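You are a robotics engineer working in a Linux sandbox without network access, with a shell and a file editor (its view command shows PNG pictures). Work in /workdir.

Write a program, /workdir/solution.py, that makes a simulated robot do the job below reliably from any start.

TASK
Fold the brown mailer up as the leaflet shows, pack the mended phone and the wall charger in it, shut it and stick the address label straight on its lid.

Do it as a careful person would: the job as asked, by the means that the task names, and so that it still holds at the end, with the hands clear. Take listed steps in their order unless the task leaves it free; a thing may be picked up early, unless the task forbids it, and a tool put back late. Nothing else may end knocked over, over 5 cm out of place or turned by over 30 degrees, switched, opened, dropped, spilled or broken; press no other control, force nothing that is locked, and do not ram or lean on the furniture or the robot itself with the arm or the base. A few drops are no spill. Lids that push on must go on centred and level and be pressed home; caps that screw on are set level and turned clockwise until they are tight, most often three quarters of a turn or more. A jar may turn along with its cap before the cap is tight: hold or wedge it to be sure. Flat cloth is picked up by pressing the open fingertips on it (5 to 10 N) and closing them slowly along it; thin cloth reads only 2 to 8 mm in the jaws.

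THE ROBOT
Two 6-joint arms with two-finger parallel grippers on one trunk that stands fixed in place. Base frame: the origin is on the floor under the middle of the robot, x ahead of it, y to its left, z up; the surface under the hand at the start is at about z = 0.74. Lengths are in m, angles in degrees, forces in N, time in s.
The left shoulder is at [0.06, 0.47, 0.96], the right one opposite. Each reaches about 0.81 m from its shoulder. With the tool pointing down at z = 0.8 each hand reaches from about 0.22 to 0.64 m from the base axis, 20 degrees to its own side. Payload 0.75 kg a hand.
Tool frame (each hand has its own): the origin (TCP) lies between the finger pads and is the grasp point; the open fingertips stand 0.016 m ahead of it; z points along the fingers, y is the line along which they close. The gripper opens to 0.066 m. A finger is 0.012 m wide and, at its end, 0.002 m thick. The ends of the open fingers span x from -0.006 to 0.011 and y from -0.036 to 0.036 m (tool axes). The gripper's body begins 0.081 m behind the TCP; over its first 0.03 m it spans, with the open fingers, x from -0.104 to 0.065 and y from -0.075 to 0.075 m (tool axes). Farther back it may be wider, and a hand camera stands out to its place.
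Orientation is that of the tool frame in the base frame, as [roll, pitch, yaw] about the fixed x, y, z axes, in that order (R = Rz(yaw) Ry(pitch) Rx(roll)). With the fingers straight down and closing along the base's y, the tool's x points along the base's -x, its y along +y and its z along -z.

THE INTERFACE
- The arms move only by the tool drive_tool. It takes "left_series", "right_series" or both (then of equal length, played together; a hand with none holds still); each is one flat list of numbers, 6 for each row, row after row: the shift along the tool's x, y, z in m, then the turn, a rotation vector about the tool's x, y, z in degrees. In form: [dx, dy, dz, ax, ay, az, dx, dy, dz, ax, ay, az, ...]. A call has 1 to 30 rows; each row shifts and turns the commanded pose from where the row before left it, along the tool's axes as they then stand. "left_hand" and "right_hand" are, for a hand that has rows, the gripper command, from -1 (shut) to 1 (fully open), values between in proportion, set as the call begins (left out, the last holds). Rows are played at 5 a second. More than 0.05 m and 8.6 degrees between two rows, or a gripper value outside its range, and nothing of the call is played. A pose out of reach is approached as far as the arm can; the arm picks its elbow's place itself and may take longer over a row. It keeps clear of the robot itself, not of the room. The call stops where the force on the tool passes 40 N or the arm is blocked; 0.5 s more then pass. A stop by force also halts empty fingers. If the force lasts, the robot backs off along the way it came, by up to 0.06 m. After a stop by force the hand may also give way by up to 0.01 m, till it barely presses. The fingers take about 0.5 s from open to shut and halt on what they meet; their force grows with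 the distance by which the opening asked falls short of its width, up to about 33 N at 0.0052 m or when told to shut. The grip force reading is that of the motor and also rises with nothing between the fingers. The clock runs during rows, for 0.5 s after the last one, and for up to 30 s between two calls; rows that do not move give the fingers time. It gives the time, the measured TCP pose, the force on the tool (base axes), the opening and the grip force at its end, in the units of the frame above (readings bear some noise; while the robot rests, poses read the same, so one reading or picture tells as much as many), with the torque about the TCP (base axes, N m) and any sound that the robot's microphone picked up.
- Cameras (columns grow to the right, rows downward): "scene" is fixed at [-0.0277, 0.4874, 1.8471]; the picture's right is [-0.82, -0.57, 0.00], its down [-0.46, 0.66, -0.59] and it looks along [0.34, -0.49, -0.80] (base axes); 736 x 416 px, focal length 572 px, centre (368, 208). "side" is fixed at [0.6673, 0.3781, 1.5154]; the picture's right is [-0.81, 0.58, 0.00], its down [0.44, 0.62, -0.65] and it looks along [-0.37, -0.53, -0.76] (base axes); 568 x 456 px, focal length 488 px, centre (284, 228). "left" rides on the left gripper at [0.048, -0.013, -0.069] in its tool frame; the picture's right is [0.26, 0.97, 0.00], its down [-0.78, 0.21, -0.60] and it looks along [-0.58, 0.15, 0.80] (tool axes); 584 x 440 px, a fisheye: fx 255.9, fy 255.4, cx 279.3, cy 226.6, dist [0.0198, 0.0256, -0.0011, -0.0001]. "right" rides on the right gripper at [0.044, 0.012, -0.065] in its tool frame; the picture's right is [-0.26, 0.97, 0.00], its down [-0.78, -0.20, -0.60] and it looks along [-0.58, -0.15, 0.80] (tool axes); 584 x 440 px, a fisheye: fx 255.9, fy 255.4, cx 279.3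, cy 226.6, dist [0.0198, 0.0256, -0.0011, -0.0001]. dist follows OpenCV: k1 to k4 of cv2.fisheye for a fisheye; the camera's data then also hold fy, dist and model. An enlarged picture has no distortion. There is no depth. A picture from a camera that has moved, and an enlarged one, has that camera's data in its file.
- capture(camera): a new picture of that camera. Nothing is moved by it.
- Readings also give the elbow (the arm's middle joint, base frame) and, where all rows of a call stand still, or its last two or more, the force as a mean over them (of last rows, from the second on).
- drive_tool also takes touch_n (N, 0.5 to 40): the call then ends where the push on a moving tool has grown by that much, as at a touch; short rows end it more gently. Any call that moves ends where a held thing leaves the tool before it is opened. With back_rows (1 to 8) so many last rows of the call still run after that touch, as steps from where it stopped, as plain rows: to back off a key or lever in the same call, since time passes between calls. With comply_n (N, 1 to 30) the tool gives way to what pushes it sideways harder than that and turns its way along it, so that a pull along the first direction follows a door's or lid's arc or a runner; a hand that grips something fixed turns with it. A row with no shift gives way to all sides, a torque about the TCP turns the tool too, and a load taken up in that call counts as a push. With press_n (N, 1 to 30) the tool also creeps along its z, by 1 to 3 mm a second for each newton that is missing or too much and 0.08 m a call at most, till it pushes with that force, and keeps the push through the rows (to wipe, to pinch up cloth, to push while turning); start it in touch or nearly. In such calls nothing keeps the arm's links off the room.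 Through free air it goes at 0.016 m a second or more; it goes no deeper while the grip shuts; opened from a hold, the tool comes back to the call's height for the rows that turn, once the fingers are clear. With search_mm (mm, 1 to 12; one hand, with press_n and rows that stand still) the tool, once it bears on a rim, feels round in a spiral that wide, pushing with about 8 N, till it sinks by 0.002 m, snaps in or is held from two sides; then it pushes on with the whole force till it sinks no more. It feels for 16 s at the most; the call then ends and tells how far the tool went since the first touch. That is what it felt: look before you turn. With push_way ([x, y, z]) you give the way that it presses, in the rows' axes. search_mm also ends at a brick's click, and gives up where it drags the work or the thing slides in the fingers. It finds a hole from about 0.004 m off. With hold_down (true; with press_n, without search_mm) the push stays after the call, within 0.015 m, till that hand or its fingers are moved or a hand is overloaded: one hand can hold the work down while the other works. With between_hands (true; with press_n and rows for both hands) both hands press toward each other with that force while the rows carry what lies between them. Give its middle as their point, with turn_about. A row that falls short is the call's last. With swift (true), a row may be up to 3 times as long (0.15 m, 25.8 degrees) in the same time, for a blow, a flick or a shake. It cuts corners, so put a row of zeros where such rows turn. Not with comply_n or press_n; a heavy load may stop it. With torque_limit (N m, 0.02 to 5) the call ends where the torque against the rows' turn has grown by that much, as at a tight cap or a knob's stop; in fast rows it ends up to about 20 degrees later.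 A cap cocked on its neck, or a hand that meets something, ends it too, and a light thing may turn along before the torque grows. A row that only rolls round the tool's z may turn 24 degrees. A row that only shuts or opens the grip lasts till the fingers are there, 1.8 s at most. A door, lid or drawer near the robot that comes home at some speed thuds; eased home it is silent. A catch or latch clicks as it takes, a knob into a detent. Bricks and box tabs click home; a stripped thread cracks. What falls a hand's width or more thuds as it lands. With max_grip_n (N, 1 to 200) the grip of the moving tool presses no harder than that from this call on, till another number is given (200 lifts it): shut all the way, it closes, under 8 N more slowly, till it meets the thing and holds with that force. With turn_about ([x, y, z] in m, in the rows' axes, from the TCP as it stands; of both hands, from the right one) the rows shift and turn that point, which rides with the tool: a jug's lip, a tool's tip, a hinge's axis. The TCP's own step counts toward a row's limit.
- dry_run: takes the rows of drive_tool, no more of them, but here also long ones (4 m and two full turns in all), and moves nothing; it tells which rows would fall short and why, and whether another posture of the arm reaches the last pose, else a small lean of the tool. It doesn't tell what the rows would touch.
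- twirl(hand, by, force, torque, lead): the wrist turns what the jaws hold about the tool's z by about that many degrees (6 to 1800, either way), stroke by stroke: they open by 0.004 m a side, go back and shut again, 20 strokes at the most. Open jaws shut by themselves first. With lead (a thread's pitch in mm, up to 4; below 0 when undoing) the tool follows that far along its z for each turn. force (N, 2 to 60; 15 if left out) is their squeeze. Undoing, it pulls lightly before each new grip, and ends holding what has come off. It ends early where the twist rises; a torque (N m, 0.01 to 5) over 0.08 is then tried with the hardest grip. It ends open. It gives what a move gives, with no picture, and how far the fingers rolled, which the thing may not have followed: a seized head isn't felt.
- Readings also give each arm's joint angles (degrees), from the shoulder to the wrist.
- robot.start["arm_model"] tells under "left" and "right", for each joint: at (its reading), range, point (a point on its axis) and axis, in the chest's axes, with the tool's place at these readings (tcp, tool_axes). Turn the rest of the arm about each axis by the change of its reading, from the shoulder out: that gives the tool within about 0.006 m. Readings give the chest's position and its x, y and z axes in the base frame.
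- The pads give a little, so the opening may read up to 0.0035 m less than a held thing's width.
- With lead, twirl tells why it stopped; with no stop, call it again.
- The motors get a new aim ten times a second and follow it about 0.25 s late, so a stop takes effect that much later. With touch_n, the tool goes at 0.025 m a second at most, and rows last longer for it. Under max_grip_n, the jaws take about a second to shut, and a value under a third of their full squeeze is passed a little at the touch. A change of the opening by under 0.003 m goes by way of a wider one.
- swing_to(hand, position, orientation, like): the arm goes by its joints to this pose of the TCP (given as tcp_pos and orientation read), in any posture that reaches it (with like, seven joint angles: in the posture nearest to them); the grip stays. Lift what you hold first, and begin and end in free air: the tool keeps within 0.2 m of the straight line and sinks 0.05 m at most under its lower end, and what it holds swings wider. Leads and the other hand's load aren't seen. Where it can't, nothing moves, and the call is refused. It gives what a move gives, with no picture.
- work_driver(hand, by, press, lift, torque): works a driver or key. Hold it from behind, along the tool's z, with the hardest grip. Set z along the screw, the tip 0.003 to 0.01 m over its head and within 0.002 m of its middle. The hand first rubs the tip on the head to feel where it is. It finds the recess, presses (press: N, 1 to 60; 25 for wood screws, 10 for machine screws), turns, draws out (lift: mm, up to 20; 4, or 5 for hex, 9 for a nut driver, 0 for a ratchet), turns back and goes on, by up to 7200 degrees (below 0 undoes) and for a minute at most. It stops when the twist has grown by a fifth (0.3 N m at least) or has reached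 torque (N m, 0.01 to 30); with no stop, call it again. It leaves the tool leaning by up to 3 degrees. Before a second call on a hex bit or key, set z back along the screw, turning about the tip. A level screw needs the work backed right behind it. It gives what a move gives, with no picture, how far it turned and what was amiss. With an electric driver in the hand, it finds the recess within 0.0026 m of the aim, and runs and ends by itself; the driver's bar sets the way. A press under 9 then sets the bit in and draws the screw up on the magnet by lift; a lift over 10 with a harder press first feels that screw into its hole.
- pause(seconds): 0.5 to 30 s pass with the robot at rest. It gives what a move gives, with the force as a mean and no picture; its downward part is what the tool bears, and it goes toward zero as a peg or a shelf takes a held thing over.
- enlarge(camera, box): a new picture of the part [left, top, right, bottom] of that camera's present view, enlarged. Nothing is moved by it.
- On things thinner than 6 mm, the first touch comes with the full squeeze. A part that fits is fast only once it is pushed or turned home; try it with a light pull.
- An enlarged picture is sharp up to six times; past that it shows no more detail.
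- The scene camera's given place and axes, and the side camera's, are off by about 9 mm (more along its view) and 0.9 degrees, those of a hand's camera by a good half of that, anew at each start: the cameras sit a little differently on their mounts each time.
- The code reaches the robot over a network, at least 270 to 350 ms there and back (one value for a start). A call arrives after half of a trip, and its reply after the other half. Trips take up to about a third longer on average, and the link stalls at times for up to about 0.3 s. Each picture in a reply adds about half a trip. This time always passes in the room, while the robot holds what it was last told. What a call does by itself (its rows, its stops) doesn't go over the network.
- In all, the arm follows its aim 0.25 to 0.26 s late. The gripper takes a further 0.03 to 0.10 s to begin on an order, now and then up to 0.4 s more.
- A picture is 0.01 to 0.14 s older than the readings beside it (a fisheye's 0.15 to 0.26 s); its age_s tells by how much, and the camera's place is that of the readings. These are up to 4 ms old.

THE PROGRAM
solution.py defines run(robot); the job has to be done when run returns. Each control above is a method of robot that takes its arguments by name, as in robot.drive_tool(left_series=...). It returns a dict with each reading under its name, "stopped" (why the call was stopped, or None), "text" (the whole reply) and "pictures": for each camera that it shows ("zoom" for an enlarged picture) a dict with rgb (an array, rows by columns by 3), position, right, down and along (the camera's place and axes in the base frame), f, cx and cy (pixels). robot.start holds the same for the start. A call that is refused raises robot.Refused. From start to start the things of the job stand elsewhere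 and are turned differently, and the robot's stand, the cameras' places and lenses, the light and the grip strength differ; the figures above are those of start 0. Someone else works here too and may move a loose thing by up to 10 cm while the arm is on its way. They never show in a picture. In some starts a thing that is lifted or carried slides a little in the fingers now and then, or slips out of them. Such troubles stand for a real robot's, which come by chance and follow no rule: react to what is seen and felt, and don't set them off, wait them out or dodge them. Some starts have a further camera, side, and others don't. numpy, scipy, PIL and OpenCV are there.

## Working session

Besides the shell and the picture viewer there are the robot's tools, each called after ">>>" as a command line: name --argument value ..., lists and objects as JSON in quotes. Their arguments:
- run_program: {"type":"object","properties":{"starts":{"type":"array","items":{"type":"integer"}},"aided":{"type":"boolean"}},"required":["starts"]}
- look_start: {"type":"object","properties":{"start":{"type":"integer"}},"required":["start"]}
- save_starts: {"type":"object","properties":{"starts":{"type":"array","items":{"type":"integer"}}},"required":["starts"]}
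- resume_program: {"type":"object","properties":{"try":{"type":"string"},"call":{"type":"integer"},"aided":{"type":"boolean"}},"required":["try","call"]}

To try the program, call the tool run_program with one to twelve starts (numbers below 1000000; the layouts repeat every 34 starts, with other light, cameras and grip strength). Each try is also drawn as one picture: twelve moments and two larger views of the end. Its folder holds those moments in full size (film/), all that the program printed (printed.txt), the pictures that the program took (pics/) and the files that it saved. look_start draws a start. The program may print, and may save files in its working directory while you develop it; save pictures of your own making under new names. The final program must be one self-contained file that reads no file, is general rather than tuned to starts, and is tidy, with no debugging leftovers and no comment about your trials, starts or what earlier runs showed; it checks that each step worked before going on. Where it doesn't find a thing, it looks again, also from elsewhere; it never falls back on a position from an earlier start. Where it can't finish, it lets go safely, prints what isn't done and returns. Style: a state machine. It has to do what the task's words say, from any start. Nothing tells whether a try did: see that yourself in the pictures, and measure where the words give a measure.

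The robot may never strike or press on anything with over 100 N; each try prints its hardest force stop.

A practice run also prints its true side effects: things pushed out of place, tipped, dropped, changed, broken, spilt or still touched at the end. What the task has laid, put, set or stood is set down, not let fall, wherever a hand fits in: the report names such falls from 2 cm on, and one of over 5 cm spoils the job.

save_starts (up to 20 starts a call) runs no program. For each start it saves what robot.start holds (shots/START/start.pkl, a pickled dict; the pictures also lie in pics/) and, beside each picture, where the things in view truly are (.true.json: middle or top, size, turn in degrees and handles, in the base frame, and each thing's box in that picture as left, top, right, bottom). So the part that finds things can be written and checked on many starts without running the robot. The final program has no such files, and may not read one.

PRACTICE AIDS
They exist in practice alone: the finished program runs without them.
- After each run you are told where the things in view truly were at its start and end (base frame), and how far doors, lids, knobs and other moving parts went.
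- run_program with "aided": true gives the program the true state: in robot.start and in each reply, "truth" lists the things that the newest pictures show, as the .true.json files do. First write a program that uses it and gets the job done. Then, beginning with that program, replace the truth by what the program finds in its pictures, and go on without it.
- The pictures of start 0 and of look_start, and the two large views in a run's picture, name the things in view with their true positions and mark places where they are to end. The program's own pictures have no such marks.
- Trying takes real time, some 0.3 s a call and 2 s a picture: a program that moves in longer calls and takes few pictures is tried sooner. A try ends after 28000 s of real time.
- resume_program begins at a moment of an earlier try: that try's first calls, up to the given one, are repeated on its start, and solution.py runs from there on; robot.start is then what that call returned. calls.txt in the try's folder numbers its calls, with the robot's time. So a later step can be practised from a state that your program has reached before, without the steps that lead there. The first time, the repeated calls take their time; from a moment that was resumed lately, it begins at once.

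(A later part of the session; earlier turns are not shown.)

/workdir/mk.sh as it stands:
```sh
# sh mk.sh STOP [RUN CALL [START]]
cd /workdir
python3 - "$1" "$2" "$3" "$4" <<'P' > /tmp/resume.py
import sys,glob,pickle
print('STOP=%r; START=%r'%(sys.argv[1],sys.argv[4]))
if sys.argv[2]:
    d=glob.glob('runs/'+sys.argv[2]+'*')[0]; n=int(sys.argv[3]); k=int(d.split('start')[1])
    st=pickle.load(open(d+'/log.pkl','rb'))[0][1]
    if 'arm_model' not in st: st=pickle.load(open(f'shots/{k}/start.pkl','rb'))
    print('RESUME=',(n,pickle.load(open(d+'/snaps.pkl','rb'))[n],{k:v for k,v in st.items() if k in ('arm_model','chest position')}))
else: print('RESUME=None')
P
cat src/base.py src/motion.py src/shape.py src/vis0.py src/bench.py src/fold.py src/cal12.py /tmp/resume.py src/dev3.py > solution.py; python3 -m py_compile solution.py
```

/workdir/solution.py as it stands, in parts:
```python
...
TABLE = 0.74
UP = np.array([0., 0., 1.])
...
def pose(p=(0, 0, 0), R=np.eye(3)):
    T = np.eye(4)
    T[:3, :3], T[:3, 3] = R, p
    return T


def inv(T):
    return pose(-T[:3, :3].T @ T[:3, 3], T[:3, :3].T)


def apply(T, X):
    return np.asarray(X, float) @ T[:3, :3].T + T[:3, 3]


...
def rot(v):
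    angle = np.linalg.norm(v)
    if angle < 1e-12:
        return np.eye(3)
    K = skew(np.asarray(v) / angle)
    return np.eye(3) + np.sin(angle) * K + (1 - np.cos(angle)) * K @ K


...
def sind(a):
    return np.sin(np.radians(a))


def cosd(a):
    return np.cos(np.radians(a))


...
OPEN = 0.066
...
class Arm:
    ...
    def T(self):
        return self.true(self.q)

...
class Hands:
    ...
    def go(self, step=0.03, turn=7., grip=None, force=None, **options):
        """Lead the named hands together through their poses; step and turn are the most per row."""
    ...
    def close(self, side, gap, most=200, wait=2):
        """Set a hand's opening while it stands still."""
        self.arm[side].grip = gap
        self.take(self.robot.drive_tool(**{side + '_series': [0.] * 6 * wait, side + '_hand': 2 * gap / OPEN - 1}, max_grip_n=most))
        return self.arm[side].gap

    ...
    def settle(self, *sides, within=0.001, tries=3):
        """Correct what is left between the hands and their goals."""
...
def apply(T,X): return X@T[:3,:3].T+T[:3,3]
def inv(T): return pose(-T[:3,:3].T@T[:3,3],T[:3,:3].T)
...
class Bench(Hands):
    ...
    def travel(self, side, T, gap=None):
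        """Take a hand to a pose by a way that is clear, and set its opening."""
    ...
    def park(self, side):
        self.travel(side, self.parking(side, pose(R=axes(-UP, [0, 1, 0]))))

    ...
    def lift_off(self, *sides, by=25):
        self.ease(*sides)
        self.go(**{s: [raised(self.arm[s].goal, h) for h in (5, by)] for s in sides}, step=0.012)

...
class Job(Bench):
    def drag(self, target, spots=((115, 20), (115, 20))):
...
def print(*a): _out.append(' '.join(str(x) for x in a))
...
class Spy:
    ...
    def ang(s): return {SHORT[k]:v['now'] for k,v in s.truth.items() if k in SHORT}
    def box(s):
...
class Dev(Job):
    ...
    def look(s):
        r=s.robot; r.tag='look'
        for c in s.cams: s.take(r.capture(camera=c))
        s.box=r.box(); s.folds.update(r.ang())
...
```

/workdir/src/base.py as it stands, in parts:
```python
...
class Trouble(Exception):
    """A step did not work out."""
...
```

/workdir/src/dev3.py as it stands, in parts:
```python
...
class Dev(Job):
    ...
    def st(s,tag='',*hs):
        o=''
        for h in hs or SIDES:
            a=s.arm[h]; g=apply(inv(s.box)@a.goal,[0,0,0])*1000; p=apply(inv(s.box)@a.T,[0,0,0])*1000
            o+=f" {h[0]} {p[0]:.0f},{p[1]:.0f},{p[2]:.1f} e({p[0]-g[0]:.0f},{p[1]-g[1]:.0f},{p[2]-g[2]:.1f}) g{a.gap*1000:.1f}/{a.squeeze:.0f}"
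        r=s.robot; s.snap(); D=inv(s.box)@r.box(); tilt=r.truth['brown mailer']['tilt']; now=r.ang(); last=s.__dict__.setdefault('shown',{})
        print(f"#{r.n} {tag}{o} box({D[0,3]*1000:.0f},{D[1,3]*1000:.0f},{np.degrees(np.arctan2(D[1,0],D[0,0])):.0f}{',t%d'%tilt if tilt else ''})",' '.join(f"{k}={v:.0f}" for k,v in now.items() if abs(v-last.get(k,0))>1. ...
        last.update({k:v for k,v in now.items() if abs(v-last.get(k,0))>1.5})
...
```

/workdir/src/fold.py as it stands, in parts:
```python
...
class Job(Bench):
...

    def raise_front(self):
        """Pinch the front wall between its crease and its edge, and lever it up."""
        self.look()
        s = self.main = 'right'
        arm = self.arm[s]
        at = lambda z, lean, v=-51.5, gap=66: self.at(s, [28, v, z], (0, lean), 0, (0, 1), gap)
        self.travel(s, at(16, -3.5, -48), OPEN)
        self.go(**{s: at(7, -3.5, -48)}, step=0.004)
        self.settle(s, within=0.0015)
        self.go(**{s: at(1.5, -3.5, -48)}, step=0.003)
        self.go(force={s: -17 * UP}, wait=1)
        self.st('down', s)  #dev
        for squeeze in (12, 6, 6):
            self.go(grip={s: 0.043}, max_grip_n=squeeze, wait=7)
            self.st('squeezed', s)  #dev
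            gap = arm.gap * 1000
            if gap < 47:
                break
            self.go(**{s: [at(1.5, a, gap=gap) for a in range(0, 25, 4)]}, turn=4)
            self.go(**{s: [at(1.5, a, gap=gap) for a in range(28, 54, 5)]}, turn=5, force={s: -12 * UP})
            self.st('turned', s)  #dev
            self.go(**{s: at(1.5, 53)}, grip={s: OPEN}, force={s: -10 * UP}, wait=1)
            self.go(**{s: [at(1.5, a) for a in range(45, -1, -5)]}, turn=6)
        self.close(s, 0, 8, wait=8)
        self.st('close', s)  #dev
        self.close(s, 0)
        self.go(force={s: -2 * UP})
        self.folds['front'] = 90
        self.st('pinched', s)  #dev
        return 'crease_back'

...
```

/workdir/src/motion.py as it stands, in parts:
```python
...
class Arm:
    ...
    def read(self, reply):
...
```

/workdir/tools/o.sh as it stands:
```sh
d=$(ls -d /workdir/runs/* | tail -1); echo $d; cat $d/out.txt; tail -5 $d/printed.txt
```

```bash
cd /workdir; cat > /tmp/probe.py <<'E'
def probe(self):
    s='right'; arm=self.arm[s]
    for v0,tilt,press,sq in ((-48,-3.5,17,12),(-47,-3.5,17,12),(-47,-3.5,17,18),(-47,-3.5,10,12),(-49.5,-3.5,17,18),(-47,-3.5,17,26),(-47,-5.5,17,18),(-47,-2,17,18),(-53,-3.5,17,12)):
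        self.look()
        at = lambda z, lean, v=-51.5, gap=66: self.at(s, [28, v, z], (0, lean), 0, (0, 1), gap)
        self.travel(s, at(16, tilt, v0), OPEN)
        self.go(**{s: at(7, tilt, v0)}, step=0.004)
        self.settle(s, within=0.001)
        self.go(**{s: at(1.5, tilt, v0)}, step=0.003)
        self.go(force={s: -press * UP}, wait=1)
        def show():
            B=self.robot.box(); T=inv(B)@arm.T; a=apply(T,[0,arm.gap/2,0])*1000; b=apply(T,[0,-arm.gap/2,0])*1000
            if a[1]<b[1]: a,b=b,a
            return f'[in {a[1]:.1f},{a[2]:.1f} out {b[1]:.1f},{b[2]:.1f} g{arm.gap*1000:.1f}/{arm.squeeze:.0f} f{self.robot.ang()["front"]:.1f}]'
        o=f'{v0} {tilt} {press} {sq} '+show()
        self.close(s,.052,sq,wait=7); o+=show()
        try:
            for lo,hi in ((-1,4),(8,12)):
                self.go(**{s: [at(1.5, a, gap=arm.gap*1000) for a in (lo,hi)]}, turn=5); o+=show()
            self.go(**{s: [at(1.5, a, gap=arm.gap*1000) for a in (6,0)]}, turn=6)
        except Slipped: o+=' SLIP'
        print(o)
        self.close(s,OPEN); self.lift_off(s)
        self.look()
        if self.box[0,3]<.356:
            self.park(s); self.drag(pose([.368, -.05, TABLE], rot([0, 0, np.radians(-103)]))); self.park('left')
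Dev.probe=probe
E
sh mk.sh x 033 16 probe; cat /tmp/probe.py >> solution.py
```

```text
(no output)
```

>>> resume_program --try "runs/033_start12" --call 16 --aided true

```text
start 12: the program ran to its end; ended at 232 s after 150 calls; force stops 0; side effects: none; picture: runs/035_start12/film.png
truly, at the start (base frame, m): brown mailer middle [0.332, -0.066, 0.741], turned -85.0 degrees; mended phone middle [0.288, -0.341, 0.748], turned -37.0 degrees; brown mailer inside top [0.336, -0.066, 0.743], turned -85.0 degrees; wall charger middle [0.555, -0.262, 0.749], turned -54.0 degrees; address label middle [0.515, 0.187, 0.815], turned -56.0 degrees; brown mailer left outer wall middle [0.321, 0.051, 0.741], turned to -0.0 degrees (shut 90.0, open 0.0); brown mailer left wall top middle [0.318, 0.084, 0.741], turned to -0.0 degrees (shut 90.0, open 0.0); brown mailer left back ear middle [0.401, 0.048, 0.741], turned to 0.0 degrees (shut 90.0, open 0.0); brown mailer left inner wall middle [0.315, 0.116, 0.741], turned to -0.0 degrees (shut 90.0, open 0.0); brown mailer left front ear middle [0.243, 0.034, 0.741], turned to -0.0 degrees (shut 90.0, open 0.0); brown mailer left lid wing middle [0.483, 0.046, 0.741], turned to 0.0 degrees (shut 90.0, open 0.0); brown mailer back wall middle [0.412, -0.059, 0.741], turned to -0.0 degrees (shut 90.0, open 0.0); brown mailer front wall middle [0.251, -0.073, 0.741], turned to 0.0 degrees (shut 90.0, open 0.0); brown mailer right inner wall middle [0.348, -0.248, 0.741], turned to -0.0 degrees (shut 90.0, open 0.0); brown mailer right wall top middle [0.345, -0.217, 0.741], turned to -0.0 degrees (shut 90.0, open 0.0); brown mailer right outer wall middle [0.342, -0.184, 0.741], turned to -0.0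 degrees (shut 90.0, open 0.0)
truly, at the end (base frame, m): brown mailer middle [0.386, -0.054, 0.742], turned -98.0 degrees; mended phone middle [0.288, -0.341, 0.748], turned -37.0 degrees; brown mailer inside top [0.39, -0.054, 0.743], turned -98.0 degrees; wall charger middle [0.555, -0.262, 0.749], turned -54.0 degrees; address label middle [0.515, 0.187, 0.815], turned -56.0 degrees; brown mailer front wall middle [0.306, -0.043, 0.742], turned to 0.0 degrees (shut 90.0, open 0.0); brown mailer right front ear middle [0.293, -0.15, 0.742], turned to 0.3 degrees (shut 90.0, open 0.0); brown mailer right outer wall middle [0.37, -0.171, 0.742], turned to 0.1 degrees (shut 90.0, open 0.0); brown mailer left front ear middle [0.322, 0.063, 0.742], turned to 0.4 degrees (shut 90.0, open 0.0); brown mailer right wall top middle [0.366, -0.203, 0.742], turned to 0.1 degrees (shut 90.0, open 0.0); brown mailer left outer wall middle [0.402, 0.063, 0.742], turned to 0.3 degrees (shut 90.0, open 0.0); brown mailer back wall middle [0.467, -0.065, 0.742], turned to -0.0 degrees (shut 90.0, open 0.0); brown mailer right inner wall middle [0.362, -0.235, 0.742], turned to -0.1 degrees (shut 90.0, open 0.0); brown mailer right back ear middle [0.451, -0.171, 0.742], turned to 0.3 degrees (shut 90.0, open 0.0); black plug middle [0.261, 0.322, 0.746], turned 180.0 degrees; brown mailer left wall top middle [0.406, 0.096, 0.742], turned to 0.0 degrees (shut 90.0, open 0.0)
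truly, parts that move: brown mailer left outer wall turns from 90 (shut) to 0 (open) degrees: -0 at the start, -0 to 0.6 on the way, 0.3 at the end; brown mailer left wall top turns from 90 (shut) to 0 (open) degrees: -0 at the start, -0 to 0.4 on the way, 0 at the end; brown mailer left back ear turns from 90 (shut) to 0 (open) degrees: 0 at the start, 0 to 0 on the way, 0 at the end; brown mailer left inner wall turns from 90 (shut) to 0 (open) degrees: -0 at the start, -0 to -0 on the way, 0 at the end; brown mailer left front ear turns from 90 (shut) to 0 (open) degrees: -0 at the start, -0 to 0.4 on the way, 0.4 at the end; brown mailer left lid wing turns from 90 (shut) to 0 (open) degrees: 0 at the start, 0 to 0 on the way, 0 at the end; brown mailer back wall turns from 90 (shut) to 0 (open) degrees: -0 at the start, -0.1 to 0.1 on the way, -0 at the end; brown mailer front wall turns from 90 (shut) to 0 (open) degrees: 0 at the start, 0 to 14.5 on the way, 0 at the end
```

```bash
cd /workdir; sh tools/o.sh
```

```text
/workdir/runs/035_start12
== #16 probe
-48 -3.5 17 12 [in -48.0,1.6 out -113.3,-1.5 g65.4/0 f0.1][in -48.2,1.3 out -109.9,-1.5 g61.8/10 f0.1][in -48.0,1.2 out -109.7,5.6 g61.8/10 f7.1][in -48.3,1.8 out -101.3,11.8 g54.0/0 f0.2]
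-47 -3.5 17 12 [in -46.6,2.0 out -112.2,-1.5 g65.7/0 f0.2][in -52.8,0.9 out -109.9,-1.6 g57.2/10 f0.2][in -52.7,1.0 out -109.7,5.1 g57.1/10 f6.7][in -52.3,1.3 out -108.5,12.3 g57.3/9 f13.1]
-47 -3.5 17 18 [in -46.2,1.3 out -111.8,-1.7 g65.7/0 f0.1][in -49.1,1.4 out -109.5,-1.3 g60.4/16 f0.0][in -49.5,1.4 out -109.3,5.6 g60.0/15 f6.8][in -53.8,1.2 out -103.8,10.8 g50.9/0 f0.0]
-47 -3.5 10 12 [in -47.0,2.2 out -112.1,-1.6 g65.2/0 f0.3][in -55.9,1.3 out -109.7,-1.6 g53.8/7 f0.1][in -55.9,1.9 out -109.7,5.8 g53.9/7 f7.1][in -55.4,2.6 out -108.1,13.4 g53.8/7 f14.1]
-49.5 -3.5 17 18 [in -49.4,1.3 out -114.6,-1.6 g65.3/0 f0.1][in -50.0,1.2 out -109.7,-1.6 g59.8/16 f0.1][in -50.3,1.4 out -109.6,5.8 g59.5/15 f7.1][in -52.8,1.2 out -103.4,10.9 g51.5/0 f0.0]
-47 -3.5 17 26 [in -47.5,1.4 out -113.1,-1.6 g65.7/0 f0.3][in -53.3,1.1 out -109.7,-1.5 g56.5/16 f1.2][in -53.3,1.2 out -109.6,5.4 g56.5/15 f7.9][in -53.3,1.7 out -108.3,12.6 g56.1/15 f14.5]
-47 -5.5 17 18 [in -46.5,3.8 out -111.6,-1.3 g65.3/0 f0.0][in -60.1,1.9 out -112.0,-1.4 g52.0/0 f0.0][in -60.4,1.2 out -110.9,5.3 g50.7/0 f0.1][in -60.4,1.5 out -109.1,11.5 g49.8/0 f0.1]
-47 -2 17 18 [in -46.3,1.4 out -112.6,-0.9 g66.4/0 f0.1][in -46.6,1.3 out -109.5,-0.7 g63.0/16 f0.4][in -53.1,1.4 out -109.4,5.2 g56.4/16 f6.1][in -53.4,1.6 out -103.5,10.9 g50.9/0 f0.0]
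-53 -3.5 17 12 [in -53.4,1.3 out -118.7,-1.6 g65.4/0 f0.3][in -53.9,1.0 out -109.6,-1.7 g55.8/12 f0.1][in -53.6,1.5 out -109.3,5.6 g55.8/13 f7.0][in -53.7,2.1 out -108.3,12.9 g55.6/12 f13.8]
== #166 None {}
```

```bash
cd /workdir
python3 - <<'E'
s=open('src/fold.py').read()
a=s.index('    def raise_front(self):'); b=s.index("        self.close(s, 0, 8, wait=8)")
s=s[:a]+'''    def raise_front(self):
        """Grip the front wall between its face and its edge, and lever it up."""
        self.look()
        s = self.main = 'right'
        tilt = -3.5
        at = lambda z, lean, v=-53.5, gap=66: self.at(s, [28, v, z], (0, lean), 0, (0, 1), gap)
        self.travel(s, at(16, tilt), OPEN)
        self.go(**{s: at(7, tilt)}, step=0.004)
        self.settle(s)
        self.go(**{s: at(1.5, tilt)}, step=0.003)
        self.go(force={s: -17 * UP}, wait=1)
        self.st('down', s)  #dev
        for squeeze in (11, 6, 6):
            gap = self.close(s, 0.04, squeeze, wait=7) * 1000
            self.st('squeezed', s)  #dev
            if gap < 44:
                break
            self.go(**{s: [at(1.5, a, gap=gap) for a in range(0, 25, 4)]}, turn=4)
            self.go(**{s: [at(1.5, a, gap=gap) for a in range(28, 54, 5)]}, turn=5, force={s: -12 * UP})
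            self.st('turned', s)  #dev
            self.go(**{s: at(1.5, 53, -51.5)}, grip={s: OPEN}, force={s: -10 * UP}, wait=1)
            self.go(**{s: [at(1.5, a, -51.5) for a in range(45, -1, -5)]}, turn=6)
'''+s[b:]
open('src/fold.py','w').write(s)
E
sh mk.sh fold_ears 033 16
```

```text
(no output)
```

>>> resume_program --try "runs/033_start12" --call 16 --aided true

```text
start 12: the program ran to its end; ended at 67 s after 23 calls; force stops 0; side effects: none; picture: runs/036_start12/film.png
truly, at the start (base frame, m): brown mailer middle [0.332, -0.066, 0.741], turned -85.0 degrees; mended phone middle [0.288, -0.341, 0.748], turned -37.0 degrees; brown mailer inside top [0.336, -0.066, 0.743], turned -85.0 degrees; wall charger middle [0.555, -0.262, 0.749], turned -54.0 degrees; address label middle [0.515, 0.187, 0.815], turned -56.0 degrees; brown mailer left outer wall middle [0.321, 0.051, 0.741], turned to -0.0 degrees (shut 90.0, open 0.0); brown mailer left wall top middle [0.318, 0.084, 0.741], turned to -0.0 degrees (shut 90.0, open 0.0); brown mailer left back ear middle [0.401, 0.048, 0.741], turned to 0.0 degrees (shut 90.0, open 0.0); brown mailer left inner wall middle [0.315, 0.116, 0.741], turned to -0.0 degrees (shut 90.0, open 0.0); brown mailer left front ear middle [0.243, 0.034, 0.741], turned to -0.0 degrees (shut 90.0, open 0.0); brown mailer left lid wing middle [0.483, 0.046, 0.741], turned to 0.0 degrees (shut 90.0, open 0.0); brown mailer back wall middle [0.412, -0.059, 0.741], turned to -0.0 degrees (shut 90.0, open 0.0); brown mailer front wall middle [0.251, -0.073, 0.741], turned to 0.0 degrees (shut 90.0, open 0.0); brown mailer right inner wall middle [0.348, -0.248, 0.741], turned to -0.0 degrees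 (shut 90.0, open 0.0); brown mailer right wall top middle [0.345, -0.217, 0.741], turned to -0.0 degrees (shut 90.0, open 0.0); brown mailer right outer wall middle [0.342, -0.184, 0.741], turned to -0.0 degrees (shut 90.0, open 0.0)
truly, at the end (base frame, m): brown mailer middle [0.346, -0.05, 0.742], turned -100.0 degrees; mended phone middle [0.288, -0.341, 0.748], turned -37.0 degrees; brown mailer inside top [0.35, -0.05, 0.743], turned -100.0 degrees; wall charger middle [0.555, -0.262, 0.749], turned -54.0 degrees; address label middle [0.515, 0.187, 0.815], turned -56.0 degrees; brown mailer front wall middle [0.267, -0.035, 0.742], turned to 0.0 degrees (shut 90.0, open 0.0); brown mailer right front ear middle [0.249, -0.141, 0.742], turned to 0.7 degrees (shut 90.0, open 0.0); brown mailer right outer wall middle [0.325, -0.166, 0.742], turned to 0.2 degrees (shut 90.0, open 0.0); brown mailer left front ear middle [0.287, 0.07, 0.742], turned to 0.2 degrees (shut 90.0, open 0.0); brown mailer right wall top middle [0.32, -0.198, 0.742], turned to 0.2 degrees (shut 90.0, open 0.0); brown mailer left outer wall middle [0.367, 0.066, 0.742], turned to 0.0 degrees (shut 90.0, open 0.0); brown mailer back wall middle [0.426, -0.064, 0.742], turned to -0.0 degrees (shut 90.0, open 0.0); brown mailer right inner wall middle [0.314, -0.23, 0.742], turned to -0.0 degrees (shut 90.0, open 0.0); brown mailer right back ear middle [0.406, -0.17, 0.742], turned to 0.3 degrees (shut 90.0, open 0.0); black plug middle [0.261, 0.322, 0.746], turned 180.0 degrees; brown mailer left wall top middle [0.373, 0.099, 0.742], turned to 0.3 degrees (shut 90.0, open 0.0)
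truly, parts that move: brown mailer left outer wall turns from 90 (shut) to 0 (open) degrees: -0 at the start, -0 to 0.4 on the way, 0 at the end; brown mailer left wall top turns from 90 (shut) to 0 (open) degrees: -0 at the start, -0 to 0.4 on the way, 0.3 at the end; brown mailer left back ear turns from 90 (shut) to 0 (open) degrees: 0 at the start, 0 to 0.1 on the way, 0.1 at the end; brown mailer left inner wall turns from 90 (shut) to 0 (open) degrees: -0 at the start, -0 to -0 on the way, 0 at the end; brown mailer left front ear turns from 90 (shut) to 0 (open) degrees: -0 at the start, -0 to 0.2 on the way, 0.2 at the end; brown mailer left lid wing turns from 90 (shut) to 0 (open) degrees: 0 at the start, 0 to 0 on the way, 0 at the end; brown mailer back wall turns from 90 (shut) to 0 (open) degrees: -0 at the start, -0.1 to 0.1 on the way, -0 at the end; brown mailer front wall turns from 90 (shut) to 0 (open) degrees: 0 at the start, 0 to 0.5 on the way, 0 at the end
```

```bash
cd /workdir; sh tools/o.sh; python3 tools/mont.py - : 3 560 0.7 2>&1 | tail -1
```

```text
/workdir/runs/036_start12
== #16 raise_front
#25 down r 30,-87,-0.1 e(2,-0,0.5) g65.6/0 box(0,-0,0) 
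#26 squeezed r 30,-86,-0.3 e(2,0,0.2) g53.9/9 box(0,-4,0) 
#28 turned r 30,-66,16.3 e(2,3,-6.7) g37.4/0 box(-2,-2,1) 
#31 squeezed r 30,-85,1.2 e(2,-0,-0.3) g40.5/0 box(-2,-7,1) 
#32 close r 31,-85,1.2 e(3,-0,-0.3) g0.4/16 box(-1,-17,1) 
#34 pinched r 31,-85,1.3 e(3,-0,-0.2) g0.4/16 box(-1,-17,1) 
== #34 crease_back
y", line 822, in run
    job.snap(); print(f'== #{robot.n} {job.state}'); job.state=getattr(job,job.state)()
                                                               ~~~~~~~~~~~~~~~~~~~~~~^^
  File "solution.py", line 687, in crease_back
    self.press(12, **{o: self.at(o, [45, 95, 2.6], (25, 8), low=True)})
    ~~~~~~~~~~^^^^^^^^^^^^^^^^^^^^^^^^^^^^^^^^^^^^^^^^^^^^^^^^^^^^^^^^^
  File "solution.py", line 612, in press
    self.travel(side, raised(T, 16), gap)
    ~~~~~~~~~~~^^^^^^^^^^^^^^^^^^^^^^^^^^
  File "solution.py", line 575, in travel
    raise Trouble(f'the {side} hand cannot reach {np.round(T[:3, 3], 3)}')
<run_path>.Trouble: the left hand cannot reach [ 0.448 -0.022  0.76 ]

ValueError: max() iterable argument is empty
```

```bash
cd /workdir; cat > /tmp/probe.py <<'E'
def probe(self):
    s='right'; arm=self.arm[s]
    for v0,tilt,press,sq in ((-48,-3.5,17,16),(-54,-3.5,17,9),(-53,-3.5,17,16)):
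        self.look()
        at = lambda z, lean, v=-51.5, gap=66: self.at(s, [28, v, z], (0, lean), 0, (0, 1), gap)
        self.travel(s, at(16, tilt, v0), OPEN)
        self.go(**{s: at(7, tilt, v0)}, step=0.004)
        self.settle(s, within=0.001)
        self.go(**{s: at(1.5, tilt, v0)}, step=0.003)
        self.go(force={s: -press * UP}, wait=1)
        def show():
            B=self.robot.box(); T=inv(B)@arm.T; a=apply(T,[0,arm.gap/2,0])*1000; b=apply(T,[0,-arm.gap/2,0])*1000
            if a[1]<b[1]: a,b=b,a
            f=self.robot.ang()["front"]; r=self.robot.log[-1][1]
            print(f'  in {a[1]:.1f},{a[2]:.1f} out {b[1]:.1f},{b[2]:.1f} g{arm.gap*1000:.1f}/{arm.squeeze:.0f} f{f:.1f} overlap {2.6-((b[1]+51.5)*sind(f)+(b[2]-1.3)*cosd(f)+1.3):.1f} F{r["right_force"]}')
            return f
        print(v0,tilt,press,sq); show()
        self.close(s,.045,sq,wait=7); show(); g=arm.gap*1000; v=-110+g
        try:
            for a in (3,7,10,12,14,16,18,20,23,26,32):
                self.go(**{s: at(1.5, a, v, g)}, turn=5)
                if show()<1: break
        except Slipped: print(' SLIP')
        if self.robot.ang()["front"]>5: break
        self.close(s,OPEN); self.lift_off(s)
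        self.look()
        if self.box[0,3]<.356:
            self.park(s); self.drag(pose([.368, -.05, TABLE], rot([0, 0, np.radians(-103)]))); self.park('left')
Dev.probe=probe
E
sh mk.sh x 033 16 probe; cat /tmp/probe.py >> solution.py
```

```text
(no output)
```

>>> resume_program --try "runs/033_start12" --call 16 --aided true

```text
start 12: the program ran to its end; ended at 56 s after 19 calls; force stops 0; side effects: rp mailer is still touched; rp mailer front is still touched; picture: runs/037_start12/film.png
truly, at the start (base frame, m): brown mailer middle [0.332, -0.066, 0.741], turned -85.0 degrees; mended phone middle [0.288, -0.341, 0.748], turned -37.0 degrees; brown mailer inside top [0.336, -0.066, 0.743], turned -85.0 degrees; wall charger middle [0.555, -0.262, 0.749], turned -54.0 degrees; address label middle [0.515, 0.187, 0.815], turned -56.0 degrees; brown mailer left outer wall middle [0.321, 0.051, 0.741], turned to -0.0 degrees (shut 90.0, open 0.0); brown mailer left wall top middle [0.318, 0.084, 0.741], turned to -0.0 degrees (shut 90.0, open 0.0); brown mailer left back ear middle [0.401, 0.048, 0.741], turned to 0.0 degrees (shut 90.0, open 0.0); brown mailer left inner wall middle [0.315, 0.116, 0.741], turned to -0.0 degrees (shut 90.0, open 0.0); brown mailer left front ear middle [0.243, 0.034, 0.741], turned to -0.0 degrees (shut 90.0, open 0.0); brown mailer left lid wing middle [0.483, 0.046, 0.741], turned to 0.0 degrees (shut 90.0, open 0.0); brown mailer back wall middle [0.412, -0.059, 0.741], turned to -0.0 degrees (shut 90.0, open 0.0); brown mailer front wall middle [0.251, -0.073, 0.741], turned to 0.0 degrees (shut 90.0, open 0.0); brown mailer right inner wall middle [0.348, -0.248, 0.741], turned to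 -0.0 degrees (shut 90.0, open 0.0); brown mailer right wall top middle [0.345, -0.217, 0.741], turned to -0.0 degrees (shut 90.0, open 0.0); brown mailer right outer wall middle [0.342, -0.184, 0.741], turned to -0.0 degrees (shut 90.0, open 0.0)
truly, at the end (base frame, m): brown mailer middle [0.365, -0.053, 0.741], turned -99.0 degrees; mended phone middle [0.288, -0.341, 0.748], turned -37.0 degrees; brown mailer inside top [0.368, -0.054, 0.743], turned -99.0 degrees; wall charger middle [0.555, -0.262, 0.749], turned -54.0 degrees; address label middle [0.515, 0.187, 0.815], turned -56.0 degrees; brown mailer front wall middle [0.289, -0.041, 0.756], turned to 30.5 degrees (shut 90.0, open 0.0); brown mailer right front ear middle [0.273, -0.147, 0.756], turned to 0.1 degrees (shut 90.0, open 0.0); brown mailer right outer wall middle [0.346, -0.17, 0.742], turned to 0.1 degrees (shut 90.0, open 0.0); brown mailer left front ear middle [0.307, 0.065, 0.756], turned to 0.0 degrees (shut 90.0, open 0.0); brown mailer right wall top middle [0.341, -0.202, 0.742], turned to 0.2 degrees (shut 90.0, open 0.0); brown mailer back wall middle [0.445, -0.066, 0.742], turned to -0.0 degrees (shut 90.0, open 0.0); brown mailer left outer wall middle [0.383, 0.063, 0.742], turned to 0.1 degrees (shut 90.0, open 0.0); brown mailer right back ear middle [0.426, -0.172, 0.742], turned to 0.0 degrees (shut 90.0, open 0.0); brown mailer right inner wall middle [0.336, -0.234, 0.742], turned to -0.0 degrees (shut 90.0, open 0.0); brown mailer left wall top middle [0.388, 0.096, 0.742], turned to 0.3 degrees (shut 90.0, open 0.0); black plug middle [0.261, 0.322, 0.746], turned 180.0 degrees
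truly, parts that move: brown mailer left outer wall turns from 90 (shut) to 0 (open) degrees: -0 at the start, -0 to 0.1 on the way, 0.1 at the end; brown mailer left wall top turns from 90 (shut) to 0 (open) degrees: -0 at the start, -0 to 0.4 on the way, 0.3 at the end; brown mailer left back ear turns from 90 (shut) to 0 (open) degrees: 0 at the start, 0 to 0 on the way, 0 at the end; brown mailer left inner wall turns from 90 (shut) to 0 (open) degrees: -0 at the start, -0 to -0 on the way, 0 at the end; brown mailer left front ear turns from 90 (shut) to 0 (open) degrees: -0 at the start, -0 to 0.1 on the way, 0 at the end; brown mailer left lid wing turns from 90 (shut) to 0 (open) degrees: 0 at the start, 0 to 0 on the way, 0 at the end; brown mailer back wall turns from 90 (shut) to 0 (open) degrees: -0 at the start, -0 to -0 on the way, -0 at the end; brown mailer front wall turns from 90 (shut) to 0 (open) degrees: 0 at the start, 0 to 30.5 on the way, 30.5 at the end
```

```bash
cd /workdir; sh tools/o.sh
```

```text
/workdir/runs/037_start12
== #16 probe
-48 -3.5 17 16
  in -48.1,1.4 out -113.5,-1.6 g65.5/0 f0.1 overlap 4.3 F[0.4, -2.7, 21.1]
  in -48.5,1.3 out -109.8,-1.5 g61.4/14 f0.3 overlap 4.4 F[-0.1, -2.7, 21.0]
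  in -48.6,1.3 out -109.4,5.0 g60.9/16 f6.5 overlap 4.1 F[-5.5, -6.9, 20.7]
  in -49.9,1.4 out -109.0,8.6 g59.6/15 f9.8 overlap 3.9 F[-5.8, -6.5, 21.3]
  in -52.3,1.3 out -108.7,10.6 g57.1/14 f11.7 overlap 3.8 F[-8.0, -5.6, 20.1]
  in -52.2,1.3 out -108.4,12.3 g57.2/15 f13.4 overlap 3.7 F[-6.8, -4.8, 19.9]
  in -52.2,1.3 out -108.0,14.0 g57.2/15 f15.0 overlap 3.7 F[-7.3, -3.2, 20.9]
  in -52.1,1.4 out -107.5,15.7 g57.2/15 f16.6 overlap 3.5 F[-8.5, -5.2, 21.4]
  in -52.3,1.4 out -106.7,17.3 g56.7/14 f18.4 overlap 3.6 F[-9.3, -3.6, 21.6]
  in -52.6,1.4 out -106.6,18.9 g56.7/15 f20.0 overlap 3.6 F[-9.7, -5.7, 22.1]
  in -52.6,2.0 out -105.6,21.8 g56.6/14 f22.7 overlap 3.2 F[-9.7, -2.3, 22.5]
  in -52.1,1.7 out -104.1,23.9 g56.5/13 f25.2 overlap 3.3 F[-10.0, -4.3, 22.4]
  in -52.5,2.2 out -101.7,28.8 g55.9/16 f30.5 overlap 3.1 F[-10.4, -3.0, 22.8]
== #35 None {'front': 30}
```

```bash
cd /workdir
python3 - <<'E'
s=open('src/fold.py').read()
a=s.index('    def raise_front(self):'); b=s.index("        self.close(s, 0, 8, wait=8)")
s=s[:a]+'''    def raise_front(self):
        """Grip the front wall between its crease and its edge, and lever it up."""
        self.look()
        s = self.main = 'right'
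        tilt, v = -3.5, -51.3
        at = lambda z, lean, v=-52.3, gap=66: self.at(s, [28, v, z], (0, lean), 0, (0, 1), gap)
        self.travel(s, at(16, tilt, v), OPEN)
        self.go(**{s: at(7, tilt, v)}, step=0.004)
        self.settle(s)
        self.go(**{s: at(1.5, tilt, v)}, step=0.003)
        self.go(force={s: -17 * UP}, wait=1)
        self.st('down', s)  #dev
        gap = self.close(s, 0.045, 15, wait=7) * 1000
        self.st('squeezed', s)  #dev
        if gap > 58:
            self.close(s, 0.045, 25, wait=4)
            gap = self.close(s, 0.045, 15) * 1000
            self.st('squeezed', s)  #dev
        while gap > 44:
            self.go(**{s: [at(1.5, a, gap=gap) for a in range(0, 25, 4)]}, turn=4)
            self.go(**{s: [at(1.5, a, gap=gap) for a in range(28, 54, 5)]}, turn=5, force={s: -12 * UP})
            self.st('turned', s)  #dev
            if self.arm[s].gap < gap / 1000 - 0.008:
                raise Trouble('the front wall slipped')
            self.go(**{s: at(1.5, 53, -51.5)}, grip={s: OPEN}, force={s: -10 * UP}, wait=1)
            self.go(**{s: [at(1.5, a, -51.5) for a in range(45, -1, -5)]}, turn=6)
            gap = self.close(s, 0.04, 7, wait=7) * 1000
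            self.st('squeezed', s)  #dev
'''+s[b:]
open('src/fold.py','w').write(s)
E
sh mk.sh fold_ears 033 16
```

```text
(no output)
```

>>> resume_program --try "runs/033_start12" --call 16 --aided true

```text
start 12: the program ran to its end; ended at 48 s after 10 calls; force stops 0; side effects: rp mailer is still touched; rp mailer front is still touched; picture: runs/038_start12/film.png
truly, at the start (base frame, m): brown mailer middle [0.332, -0.066, 0.741], turned -85.0 degrees; mended phone middle [0.288, -0.341, 0.748], turned -37.0 degrees; brown mailer inside top [0.336, -0.066, 0.743], turned -85.0 degrees; wall charger middle [0.555, -0.262, 0.749], turned -54.0 degrees; address label middle [0.515, 0.187, 0.815], turned -56.0 degrees; brown mailer left outer wall middle [0.321, 0.051, 0.741], turned to -0.0 degrees (shut 90.0, open 0.0); brown mailer left wall top middle [0.318, 0.084, 0.741], turned to -0.0 degrees (shut 90.0, open 0.0); brown mailer left back ear middle [0.401, 0.048, 0.741], turned to 0.0 degrees (shut 90.0, open 0.0); brown mailer left inner wall middle [0.315, 0.116, 0.741], turned to -0.0 degrees (shut 90.0, open 0.0); brown mailer left front ear middle [0.243, 0.034, 0.741], turned to -0.0 degrees (shut 90.0, open 0.0); brown mailer left lid wing middle [0.483, 0.046, 0.741], turned to 0.0 degrees (shut 90.0, open 0.0); brown mailer back wall middle [0.412, -0.059, 0.741], turned to -0.0 degrees (shut 90.0, open 0.0); brown mailer front wall middle [0.251, -0.073, 0.741], turned to 0.0 degrees (shut 90.0, open 0.0); brown mailer right inner wall middle [0.348, -0.248, 0.741], turned to -0.0 degrees (shut 90.0, open 0.0); brown mailer right wall top middle [0.345, -0.217, 0.741], turned to -0.0 degrees (shut 90.0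, open 0.0); brown mailer right outer wall middle [0.342, -0.184, 0.741], turned to -0.0 degrees (shut 90.0, open 0.0)
truly, at the end (base frame, m): brown mailer middle [0.361, -0.054, 0.742], turned -100.0 degrees; mended phone middle [0.288, -0.341, 0.748], turned -37.0 degrees; brown mailer inside top [0.365, -0.054, 0.743], turned -100.0 degrees; wall charger middle [0.555, -0.262, 0.749], turned -54.0 degrees; address label middle [0.515, 0.187, 0.815], turned -56.0 degrees; brown mailer front wall middle [0.282, -0.039, 0.742], turned to 0.4 degrees (shut 90.0, open 0.0); brown mailer right front ear middle [0.264, -0.145, 0.742], turned to 0.1 degrees (shut 90.0, open 0.0); brown mailer right outer wall middle [0.34, -0.17, 0.742], turned to 0.1 degrees (shut 90.0, open 0.0); brown mailer left front ear middle [0.302, 0.066, 0.742], turned to 0.0 degrees (shut 90.0, open 0.0); brown mailer back wall middle [0.441, -0.068, 0.742], turned to -0.0 degrees (shut 90.0, open 0.0); brown mailer right wall top middle [0.335, -0.202, 0.742], turned to 0.2 degrees (shut 90.0, open 0.0); brown mailer left outer wall middle [0.382, 0.062, 0.742], turned to 0.1 degrees (shut 90.0, open 0.0); brown mailer right back ear middle [0.421, -0.173, 0.742], turned to 0.0 degrees (shut 90.0, open 0.0); brown mailer right inner wall middle [0.329, -0.234, 0.742], turned to -0.0 degrees (shut 90.0, open 0.0); brown mailer left wall top middle [0.388, 0.095, 0.742], turned to 0.3 degrees (shut 90.0, open 0.0); brown mailer left back ear middle [0.458, 0.038, 0.742], turned to 0.1 degrees (shut 90.0, open 0.0)
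truly, parts that move: brown mailer left outer wall turns from 90 (shut) to 0 (open) degrees: -0 at the start, -0 to 0.1 on the way, 0.1 at the end; brown mailer left wall top turns from 90 (shut) to 0 (open) degrees: -0 at the start, -0 to 0.4 on the way, 0.3 at the end; brown mailer left back ear turns from 90 (shut) to 0 (open) degrees: 0 at the start, 0 to 0.1 on the way, 0.1 at the end; brown mailer left inner wall turns from 90 (shut) to 0 (open) degrees: -0 at the start, -0 to -0 on the way, 0 at the end; brown mailer left front ear turns from 90 (shut) to 0 (open) degrees: -0 at the start, -0 to 0.1 on the way, 0 at the end; brown mailer left lid wing turns from 90 (shut) to 0 (open) degrees: 0 at the start, 0 to 0 on the way, 0 at the end; brown mailer back wall turns from 90 (shut) to 0 (open) degrees: -0 at the start, -0 to -0 on the way, -0 at the end; brown mailer front wall turns from 90 (shut) to 0 (open) degrees: 0 at the start, 0 to 0.4 on the way, 0.4 at the end
```

```bash
cd /workdir; sh tools/o.sh; python3 tools/mont.py - : 3 560 0.7 2>&1 | tail -1
```

```text
/workdir/runs/038_start12
== #16 raise_front
#23 down r 26,-83,-0.0 e(-2,1,0.5) g65.6/0 box(0,-0,0) 
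#24 squeezed r 27,-84,-0.4 e(-1,0,0.1) g57.0/16 box(1,-3,0) 
#26 turned r 28,-69,18.2 e(-0,1,-6.0) g42.7/0 box(1,-3,1) 
Traceback (most recent call last):
  File "solution.py", line 828, in run
    job.snap(); print(f'== #{robot.n} {job.state}'); job.state=getattr(job,job.state)()
                                                               ~~~~~~~~~~~~~~~~~~~~~~^^
  File "solution.py", line 672, in raise_front
    raise Trouble('the front wall slipped')
<run_path>.Trouble: the front wall slipped

ValueError: max() iterable argument is empty
```

```bash
cd /workdir; cat > /tmp/probe.py <<'E'
def probe(self):
    s='right'; arm=self.arm[s]
    for v0,tilt,press,sq,rate in ((-51,-3.5,17,15,4),(-51,-3.5,17,15,1.5),(-51,-3.5,17,15,8),(-51,-3.5,17,10,4),(-51,-3.5,17,10,1.5),(-51,-3.5,17,21,4),(-51,-3.5,17,15,4),(-51,-3.5,17,15,1.5),(-51,-3.5,17,7,1.5),(-51,-3.5,17,7,4)):
        self.look()
        at = lambda z, lean, v=-51.5, gap=66: self.at(s, [28, v, z], (0, lean), 0, (0, 1), gap)
        self.travel(s, at(16, tilt, v0), OPEN)
        self.go(**{s: at(7, tilt, v0)}, step=0.004)
        self.settle(s, within=0.001)
        self.go(**{s: at(1.5, tilt, v0)}, step=0.003)
        self.go(force={s: -press * UP}, wait=1)
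        def show():
            B=self.robot.box(); T=inv(B)@arm.T; a=apply(T,[0,arm.gap/2,0])*1000; b=apply(T,[0,-arm.gap/2,0])*1000
            if a[1]<b[1]: a,b=b,a
            f=self.robot.ang()["front"]; r=self.robot.log[-1][1]
            return f'[in {a[1]:.1f},{a[2]:.1f} g{arm.gap*1000:.1f}/{arm.squeeze:.0f} f{f:.1f} ov {2.6-((b[1]+51.5)*sind(f)+(b[2]-1.3)*cosd(f)+1.3):.1f} F{r["right_force"][2]:.0f}]'
        o=f'{sq} {rate} '
        self.close(s,.045,15,wait=7)
        if arm.gap>.058: self.close(s,.045,25,wait=4); o+='+'
        self.close(s,.045,sq); o+=show()
        C=apply(arm.T,[0,arm.gap/2*np.sign(arm.T[:3,1]@self.box[:3,1]),0]); G=arm.goal
        turn=lambda a: pose(C,rot(-self.box[:3,0]*np.radians(a)))@pose(-C)@G
        try:
            self.go(**{s: [turn(a) for a in np.linspace(0,15,int(round(15/rate))+1)[1:]]}, turn=8.4); o+=show()
            self.go(**{s: [turn(a) for a in (10,5,2)]}, turn=6)
        except Slipped: o+=' SLIP'
        print(o)
        self.close(s,OPEN); self.lift_off(s)
        self.look()
        if self.box[0,3]<.356:
            self.park(s); self.drag(pose([.375, -.05, TABLE], rot([0, 0, np.radians(-103)]))); self.park('left')
Dev.probe=probe
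E
sh mk.sh x 033 16 probe; cat /tmp/probe.py >> solution.py
```

```text
(no output)
```

>>> resume_program --try "runs/033_start12" --call 16 --aided true

```text
start 12: the program ran to its end; ended at 160 s after 86 calls; force stops 0; side effects: none; picture: runs/039_start12/film.png
truly, at the start (base frame, m): brown mailer middle [0.332, -0.066, 0.741], turned -85.0 degrees; mended phone middle [0.288, -0.341, 0.748], turned -37.0 degrees; brown mailer inside top [0.336, -0.066, 0.743], turned -85.0 degrees; wall charger middle [0.555, -0.262, 0.749], turned -54.0 degrees; address label middle [0.515, 0.187, 0.815], turned -56.0 degrees; brown mailer left outer wall middle [0.321, 0.051, 0.741], turned to -0.0 degrees (shut 90.0, open 0.0); brown mailer left wall top middle [0.318, 0.084, 0.741], turned to -0.0 degrees (shut 90.0, open 0.0); brown mailer left back ear middle [0.401, 0.048, 0.741], turned to 0.0 degrees (shut 90.0, open 0.0); brown mailer left inner wall middle [0.315, 0.116, 0.741], turned to -0.0 degrees (shut 90.0, open 0.0); brown mailer left front ear middle [0.243, 0.034, 0.741], turned to -0.0 degrees (shut 90.0, open 0.0); brown mailer left lid wing middle [0.483, 0.046, 0.741], turned to 0.0 degrees (shut 90.0, open 0.0); brown mailer back wall middle [0.412, -0.059, 0.741], turned to -0.0 degrees (shut 90.0, open 0.0); brown mailer front wall middle [0.251, -0.073, 0.741], turned to 0.0 degrees (shut 90.0, open 0.0); brown mailer right inner wall middle [0.348, -0.248, 0.741], turned to -0.0 degrees (shut 90.0, open 0.0); brown mailer right wall top middle [0.345, -0.217, 0.741], turned to -0.0 degrees (shut 90.0, open 0.0); brown mailer right outer wall middle [0.342, -0.184, 0.741], turned to -0.0 degrees (shut 90.0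, open 0.0)
truly, at the end (base frame, m): brown mailer middle [0.357, -0.047, 0.742], turned -103.0 degrees; mended phone middle [0.288, -0.341, 0.748], turned -37.0 degrees; brown mailer inside top [0.361, -0.048, 0.743], turned -103.0 degrees; wall charger middle [0.555, -0.262, 0.749], turned -54.0 degrees; address label middle [0.515, 0.187, 0.815], turned -56.0 degrees; brown mailer front wall middle [0.278, -0.03, 0.742], turned to -0.0 degrees (shut 90.0, open 0.0); brown mailer right front ear middle [0.256, -0.135, 0.742], turned to 1.1 degrees (shut 90.0, open 0.0); brown mailer right outer wall middle [0.331, -0.162, 0.742], turned to 0.0 degrees (shut 90.0, open 0.0); brown mailer left front ear middle [0.302, 0.075, 0.742], turned to 0.2 degrees (shut 90.0, open 0.0); brown mailer right wall top middle [0.324, -0.195, 0.742], turned to 0.2 degrees (shut 90.0, open 0.0); brown mailer back wall middle [0.436, -0.065, 0.742], turned to -0.0 degrees (shut 90.0, open 0.0); brown mailer left outer wall middle [0.382, 0.068, 0.742], turned to 0.2 degrees (shut 90.0, open 0.0); brown mailer right inner wall middle [0.317, -0.226, 0.742], turned to -0.0 degrees (shut 90.0, open 0.0); brown mailer right back ear middle [0.411, -0.169, 0.742], turned to 0.1 degrees (shut 90.0, open 0.0); brown mailer left wall top middle [0.389, 0.1, 0.742], turned to 0.1 degrees (shut 90.0, open 0.0); black plug middle [0.261, 0.322, 0.746], turned 180.0 degrees
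truly, parts that move: brown mailer left outer wall turns from 90 (shut) to 0 (open) degrees: -0 at the start, -0 to 0.3 on the way, 0.2 at the end; brown mailer left wall top turns from 90 (shut) to 0 (open) degrees: -0 at the start, -0 to 0.4 on the way, 0.1 at the end; brown mailer left back ear turns from 90 (shut) to 0 (open) degrees: 0 at the start, 0 to 0.1 on the way, 0.1 at the end; brown mailer left inner wall turns from 90 (shut) to 0 (open) degrees: -0 at the start, -0 to -0 on the way, 0 at the end; brown mailer left front ear turns from 90 (shut) to 0 (open) degrees: -0 at the start, -0 to 0.2 on the way, 0.2 at the end; brown mailer left lid wing turns from 90 (shut) to 0 (open) degrees: 0 at the start, 0 to 0 on the way, 0 at the end; brown mailer back wall turns from 90 (shut) to 0 (open) degrees: -0 at the start, -0.1 to -0 on the way, -0 at the end; brown mailer front wall turns from 90 (shut) to 0 (open) degrees: 0 at the start, -0.1 to 12.8 on the way, -0 at the end
```

```bash
cd /workdir; sh tools/o.sh
```

```text
/workdir/runs/039_start12
== #16 probe
15 4 [in -52.4,0.8 g57.1/15 f0.1 ov 4.3 F21][in -52.5,1.1 g56.8/14 f12.4 ov 3.7 F20]
15 1.5 [in -53.4,1.0 g56.0/13 f0.1 ov 4.3 F19][in -53.8,1.6 g44.0/0 f0.1 ov -6.9 F19]
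15 8 [in -53.0,1.0 g56.9/12 f0.2 ov 4.4 F22][in -52.7,1.5 g56.7/16 f12.8 ov 3.5 F24]
10 4 [in -52.7,1.0 g56.8/10 f0.1 ov 4.3 F23][in -53.3,1.5 g52.6/0 f0.1 ov -8.4 F21]
, wait=1)
    ~~~~~~~^^^^^^^^^^^^^^^^^^^^^^^^^^^^^^^^
  File "solution.py", line 256, in go
    return self.lead({s: self.arm[s].along(path) for s, path in paths.items()}, grip, force, **options)
           ~~~~~~~~~^^^^^^^^^^^^^^^^^^^^^^^^^^^^^^^^^^^^^^^^^^^^^^^^^^^^^^^^^^^^^^^^^^^^^^^^^^^^^^^^^^^
  File "solution.py", line 277, in lead
    return self.play(commands, wait, options)
           ~~~~~~~~~^^^^^^^^^^^^^^^^^^^^^^^^^
  File "solution.py", line 306, in play
    raise (Slipped if 'left the tool' in why else Trouble)(why)
<run_path>.Trouble: right hand out of reach, approached as far as the arm can: row 1 (row 1: the arm would meet the robot's body; short by 0.009 m and 1.0 degrees)
```

```bash
cd /workdir
python3 - <<'E'
s=open('src/fold.py').read()
a=s.index('    def raise_front(self):'); b=s.index("        self.close(s, 0, 8, wait=8)")
s=s[:a]+'''    def raise_front(self):
        """Grip the front wall between its crease and its edge, and lever it up."""
        self.look()
        s = self.main = 'right'
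        tilt, v = -3.5, -51.3
        at = lambda z, lean, v=-52.3, gap=66: self.at(s, [28, v, z], (0, lean), 0, (0, 1), gap)
        self.travel(s, at(16, tilt, v), OPEN)
        self.go(**{s: at(7, tilt, v)}, step=0.004)
        self.settle(s)
        self.go(**{s: at(1.5, tilt, v)}, step=0.003)
        self.go(force={s: -17 * UP}, wait=1)
        self.st('down', s)  #dev
        gap = self.close(s, 0.045, 15, wait=7) * 1000
        self.st('squeezed', s)  #dev
        if gap > 58:
            self.close(s, 0.045, 25, wait=4)
            gap = self.close(s, 0.045, 15) * 1000
            self.st('squeezed', s)  #dev
        while gap > 44:
            self.go(**{s: [at(1.5, a, gap=gap) for a in range(3, 28, 6)]}, turn=7)
            if self.arm[s].gap < gap / 1000 - 0.006:
                self.st('slipped', s)  #dev
                self.close(s, OPEN)
                self.lift_off(s)
                return 'raise_front'
            self.go(**{s: [at(1.5, a, gap=gap) for a in range(33, 54, 5)]}, turn=6, force={s: -12 * UP})
            self.st('turned', s)  #dev
            self.go(**{s: at(1.5, 53, -51.5)}, grip={s: OPEN}, force={s: -10 * UP}, wait=1)
            self.go(**{s: [at(1.5, a, -51.5) for a in range(45, -1, -5)]}, turn=6)
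            gap = self.close(s, 0.04, 7, wait=7) * 1000
            self.st('squeezed', s)  #dev
'''+s[b:]
open('src/fold.py','w').write(s)
E
sh mk.sh fold_ears 033 16
```

```text
(no output)
```

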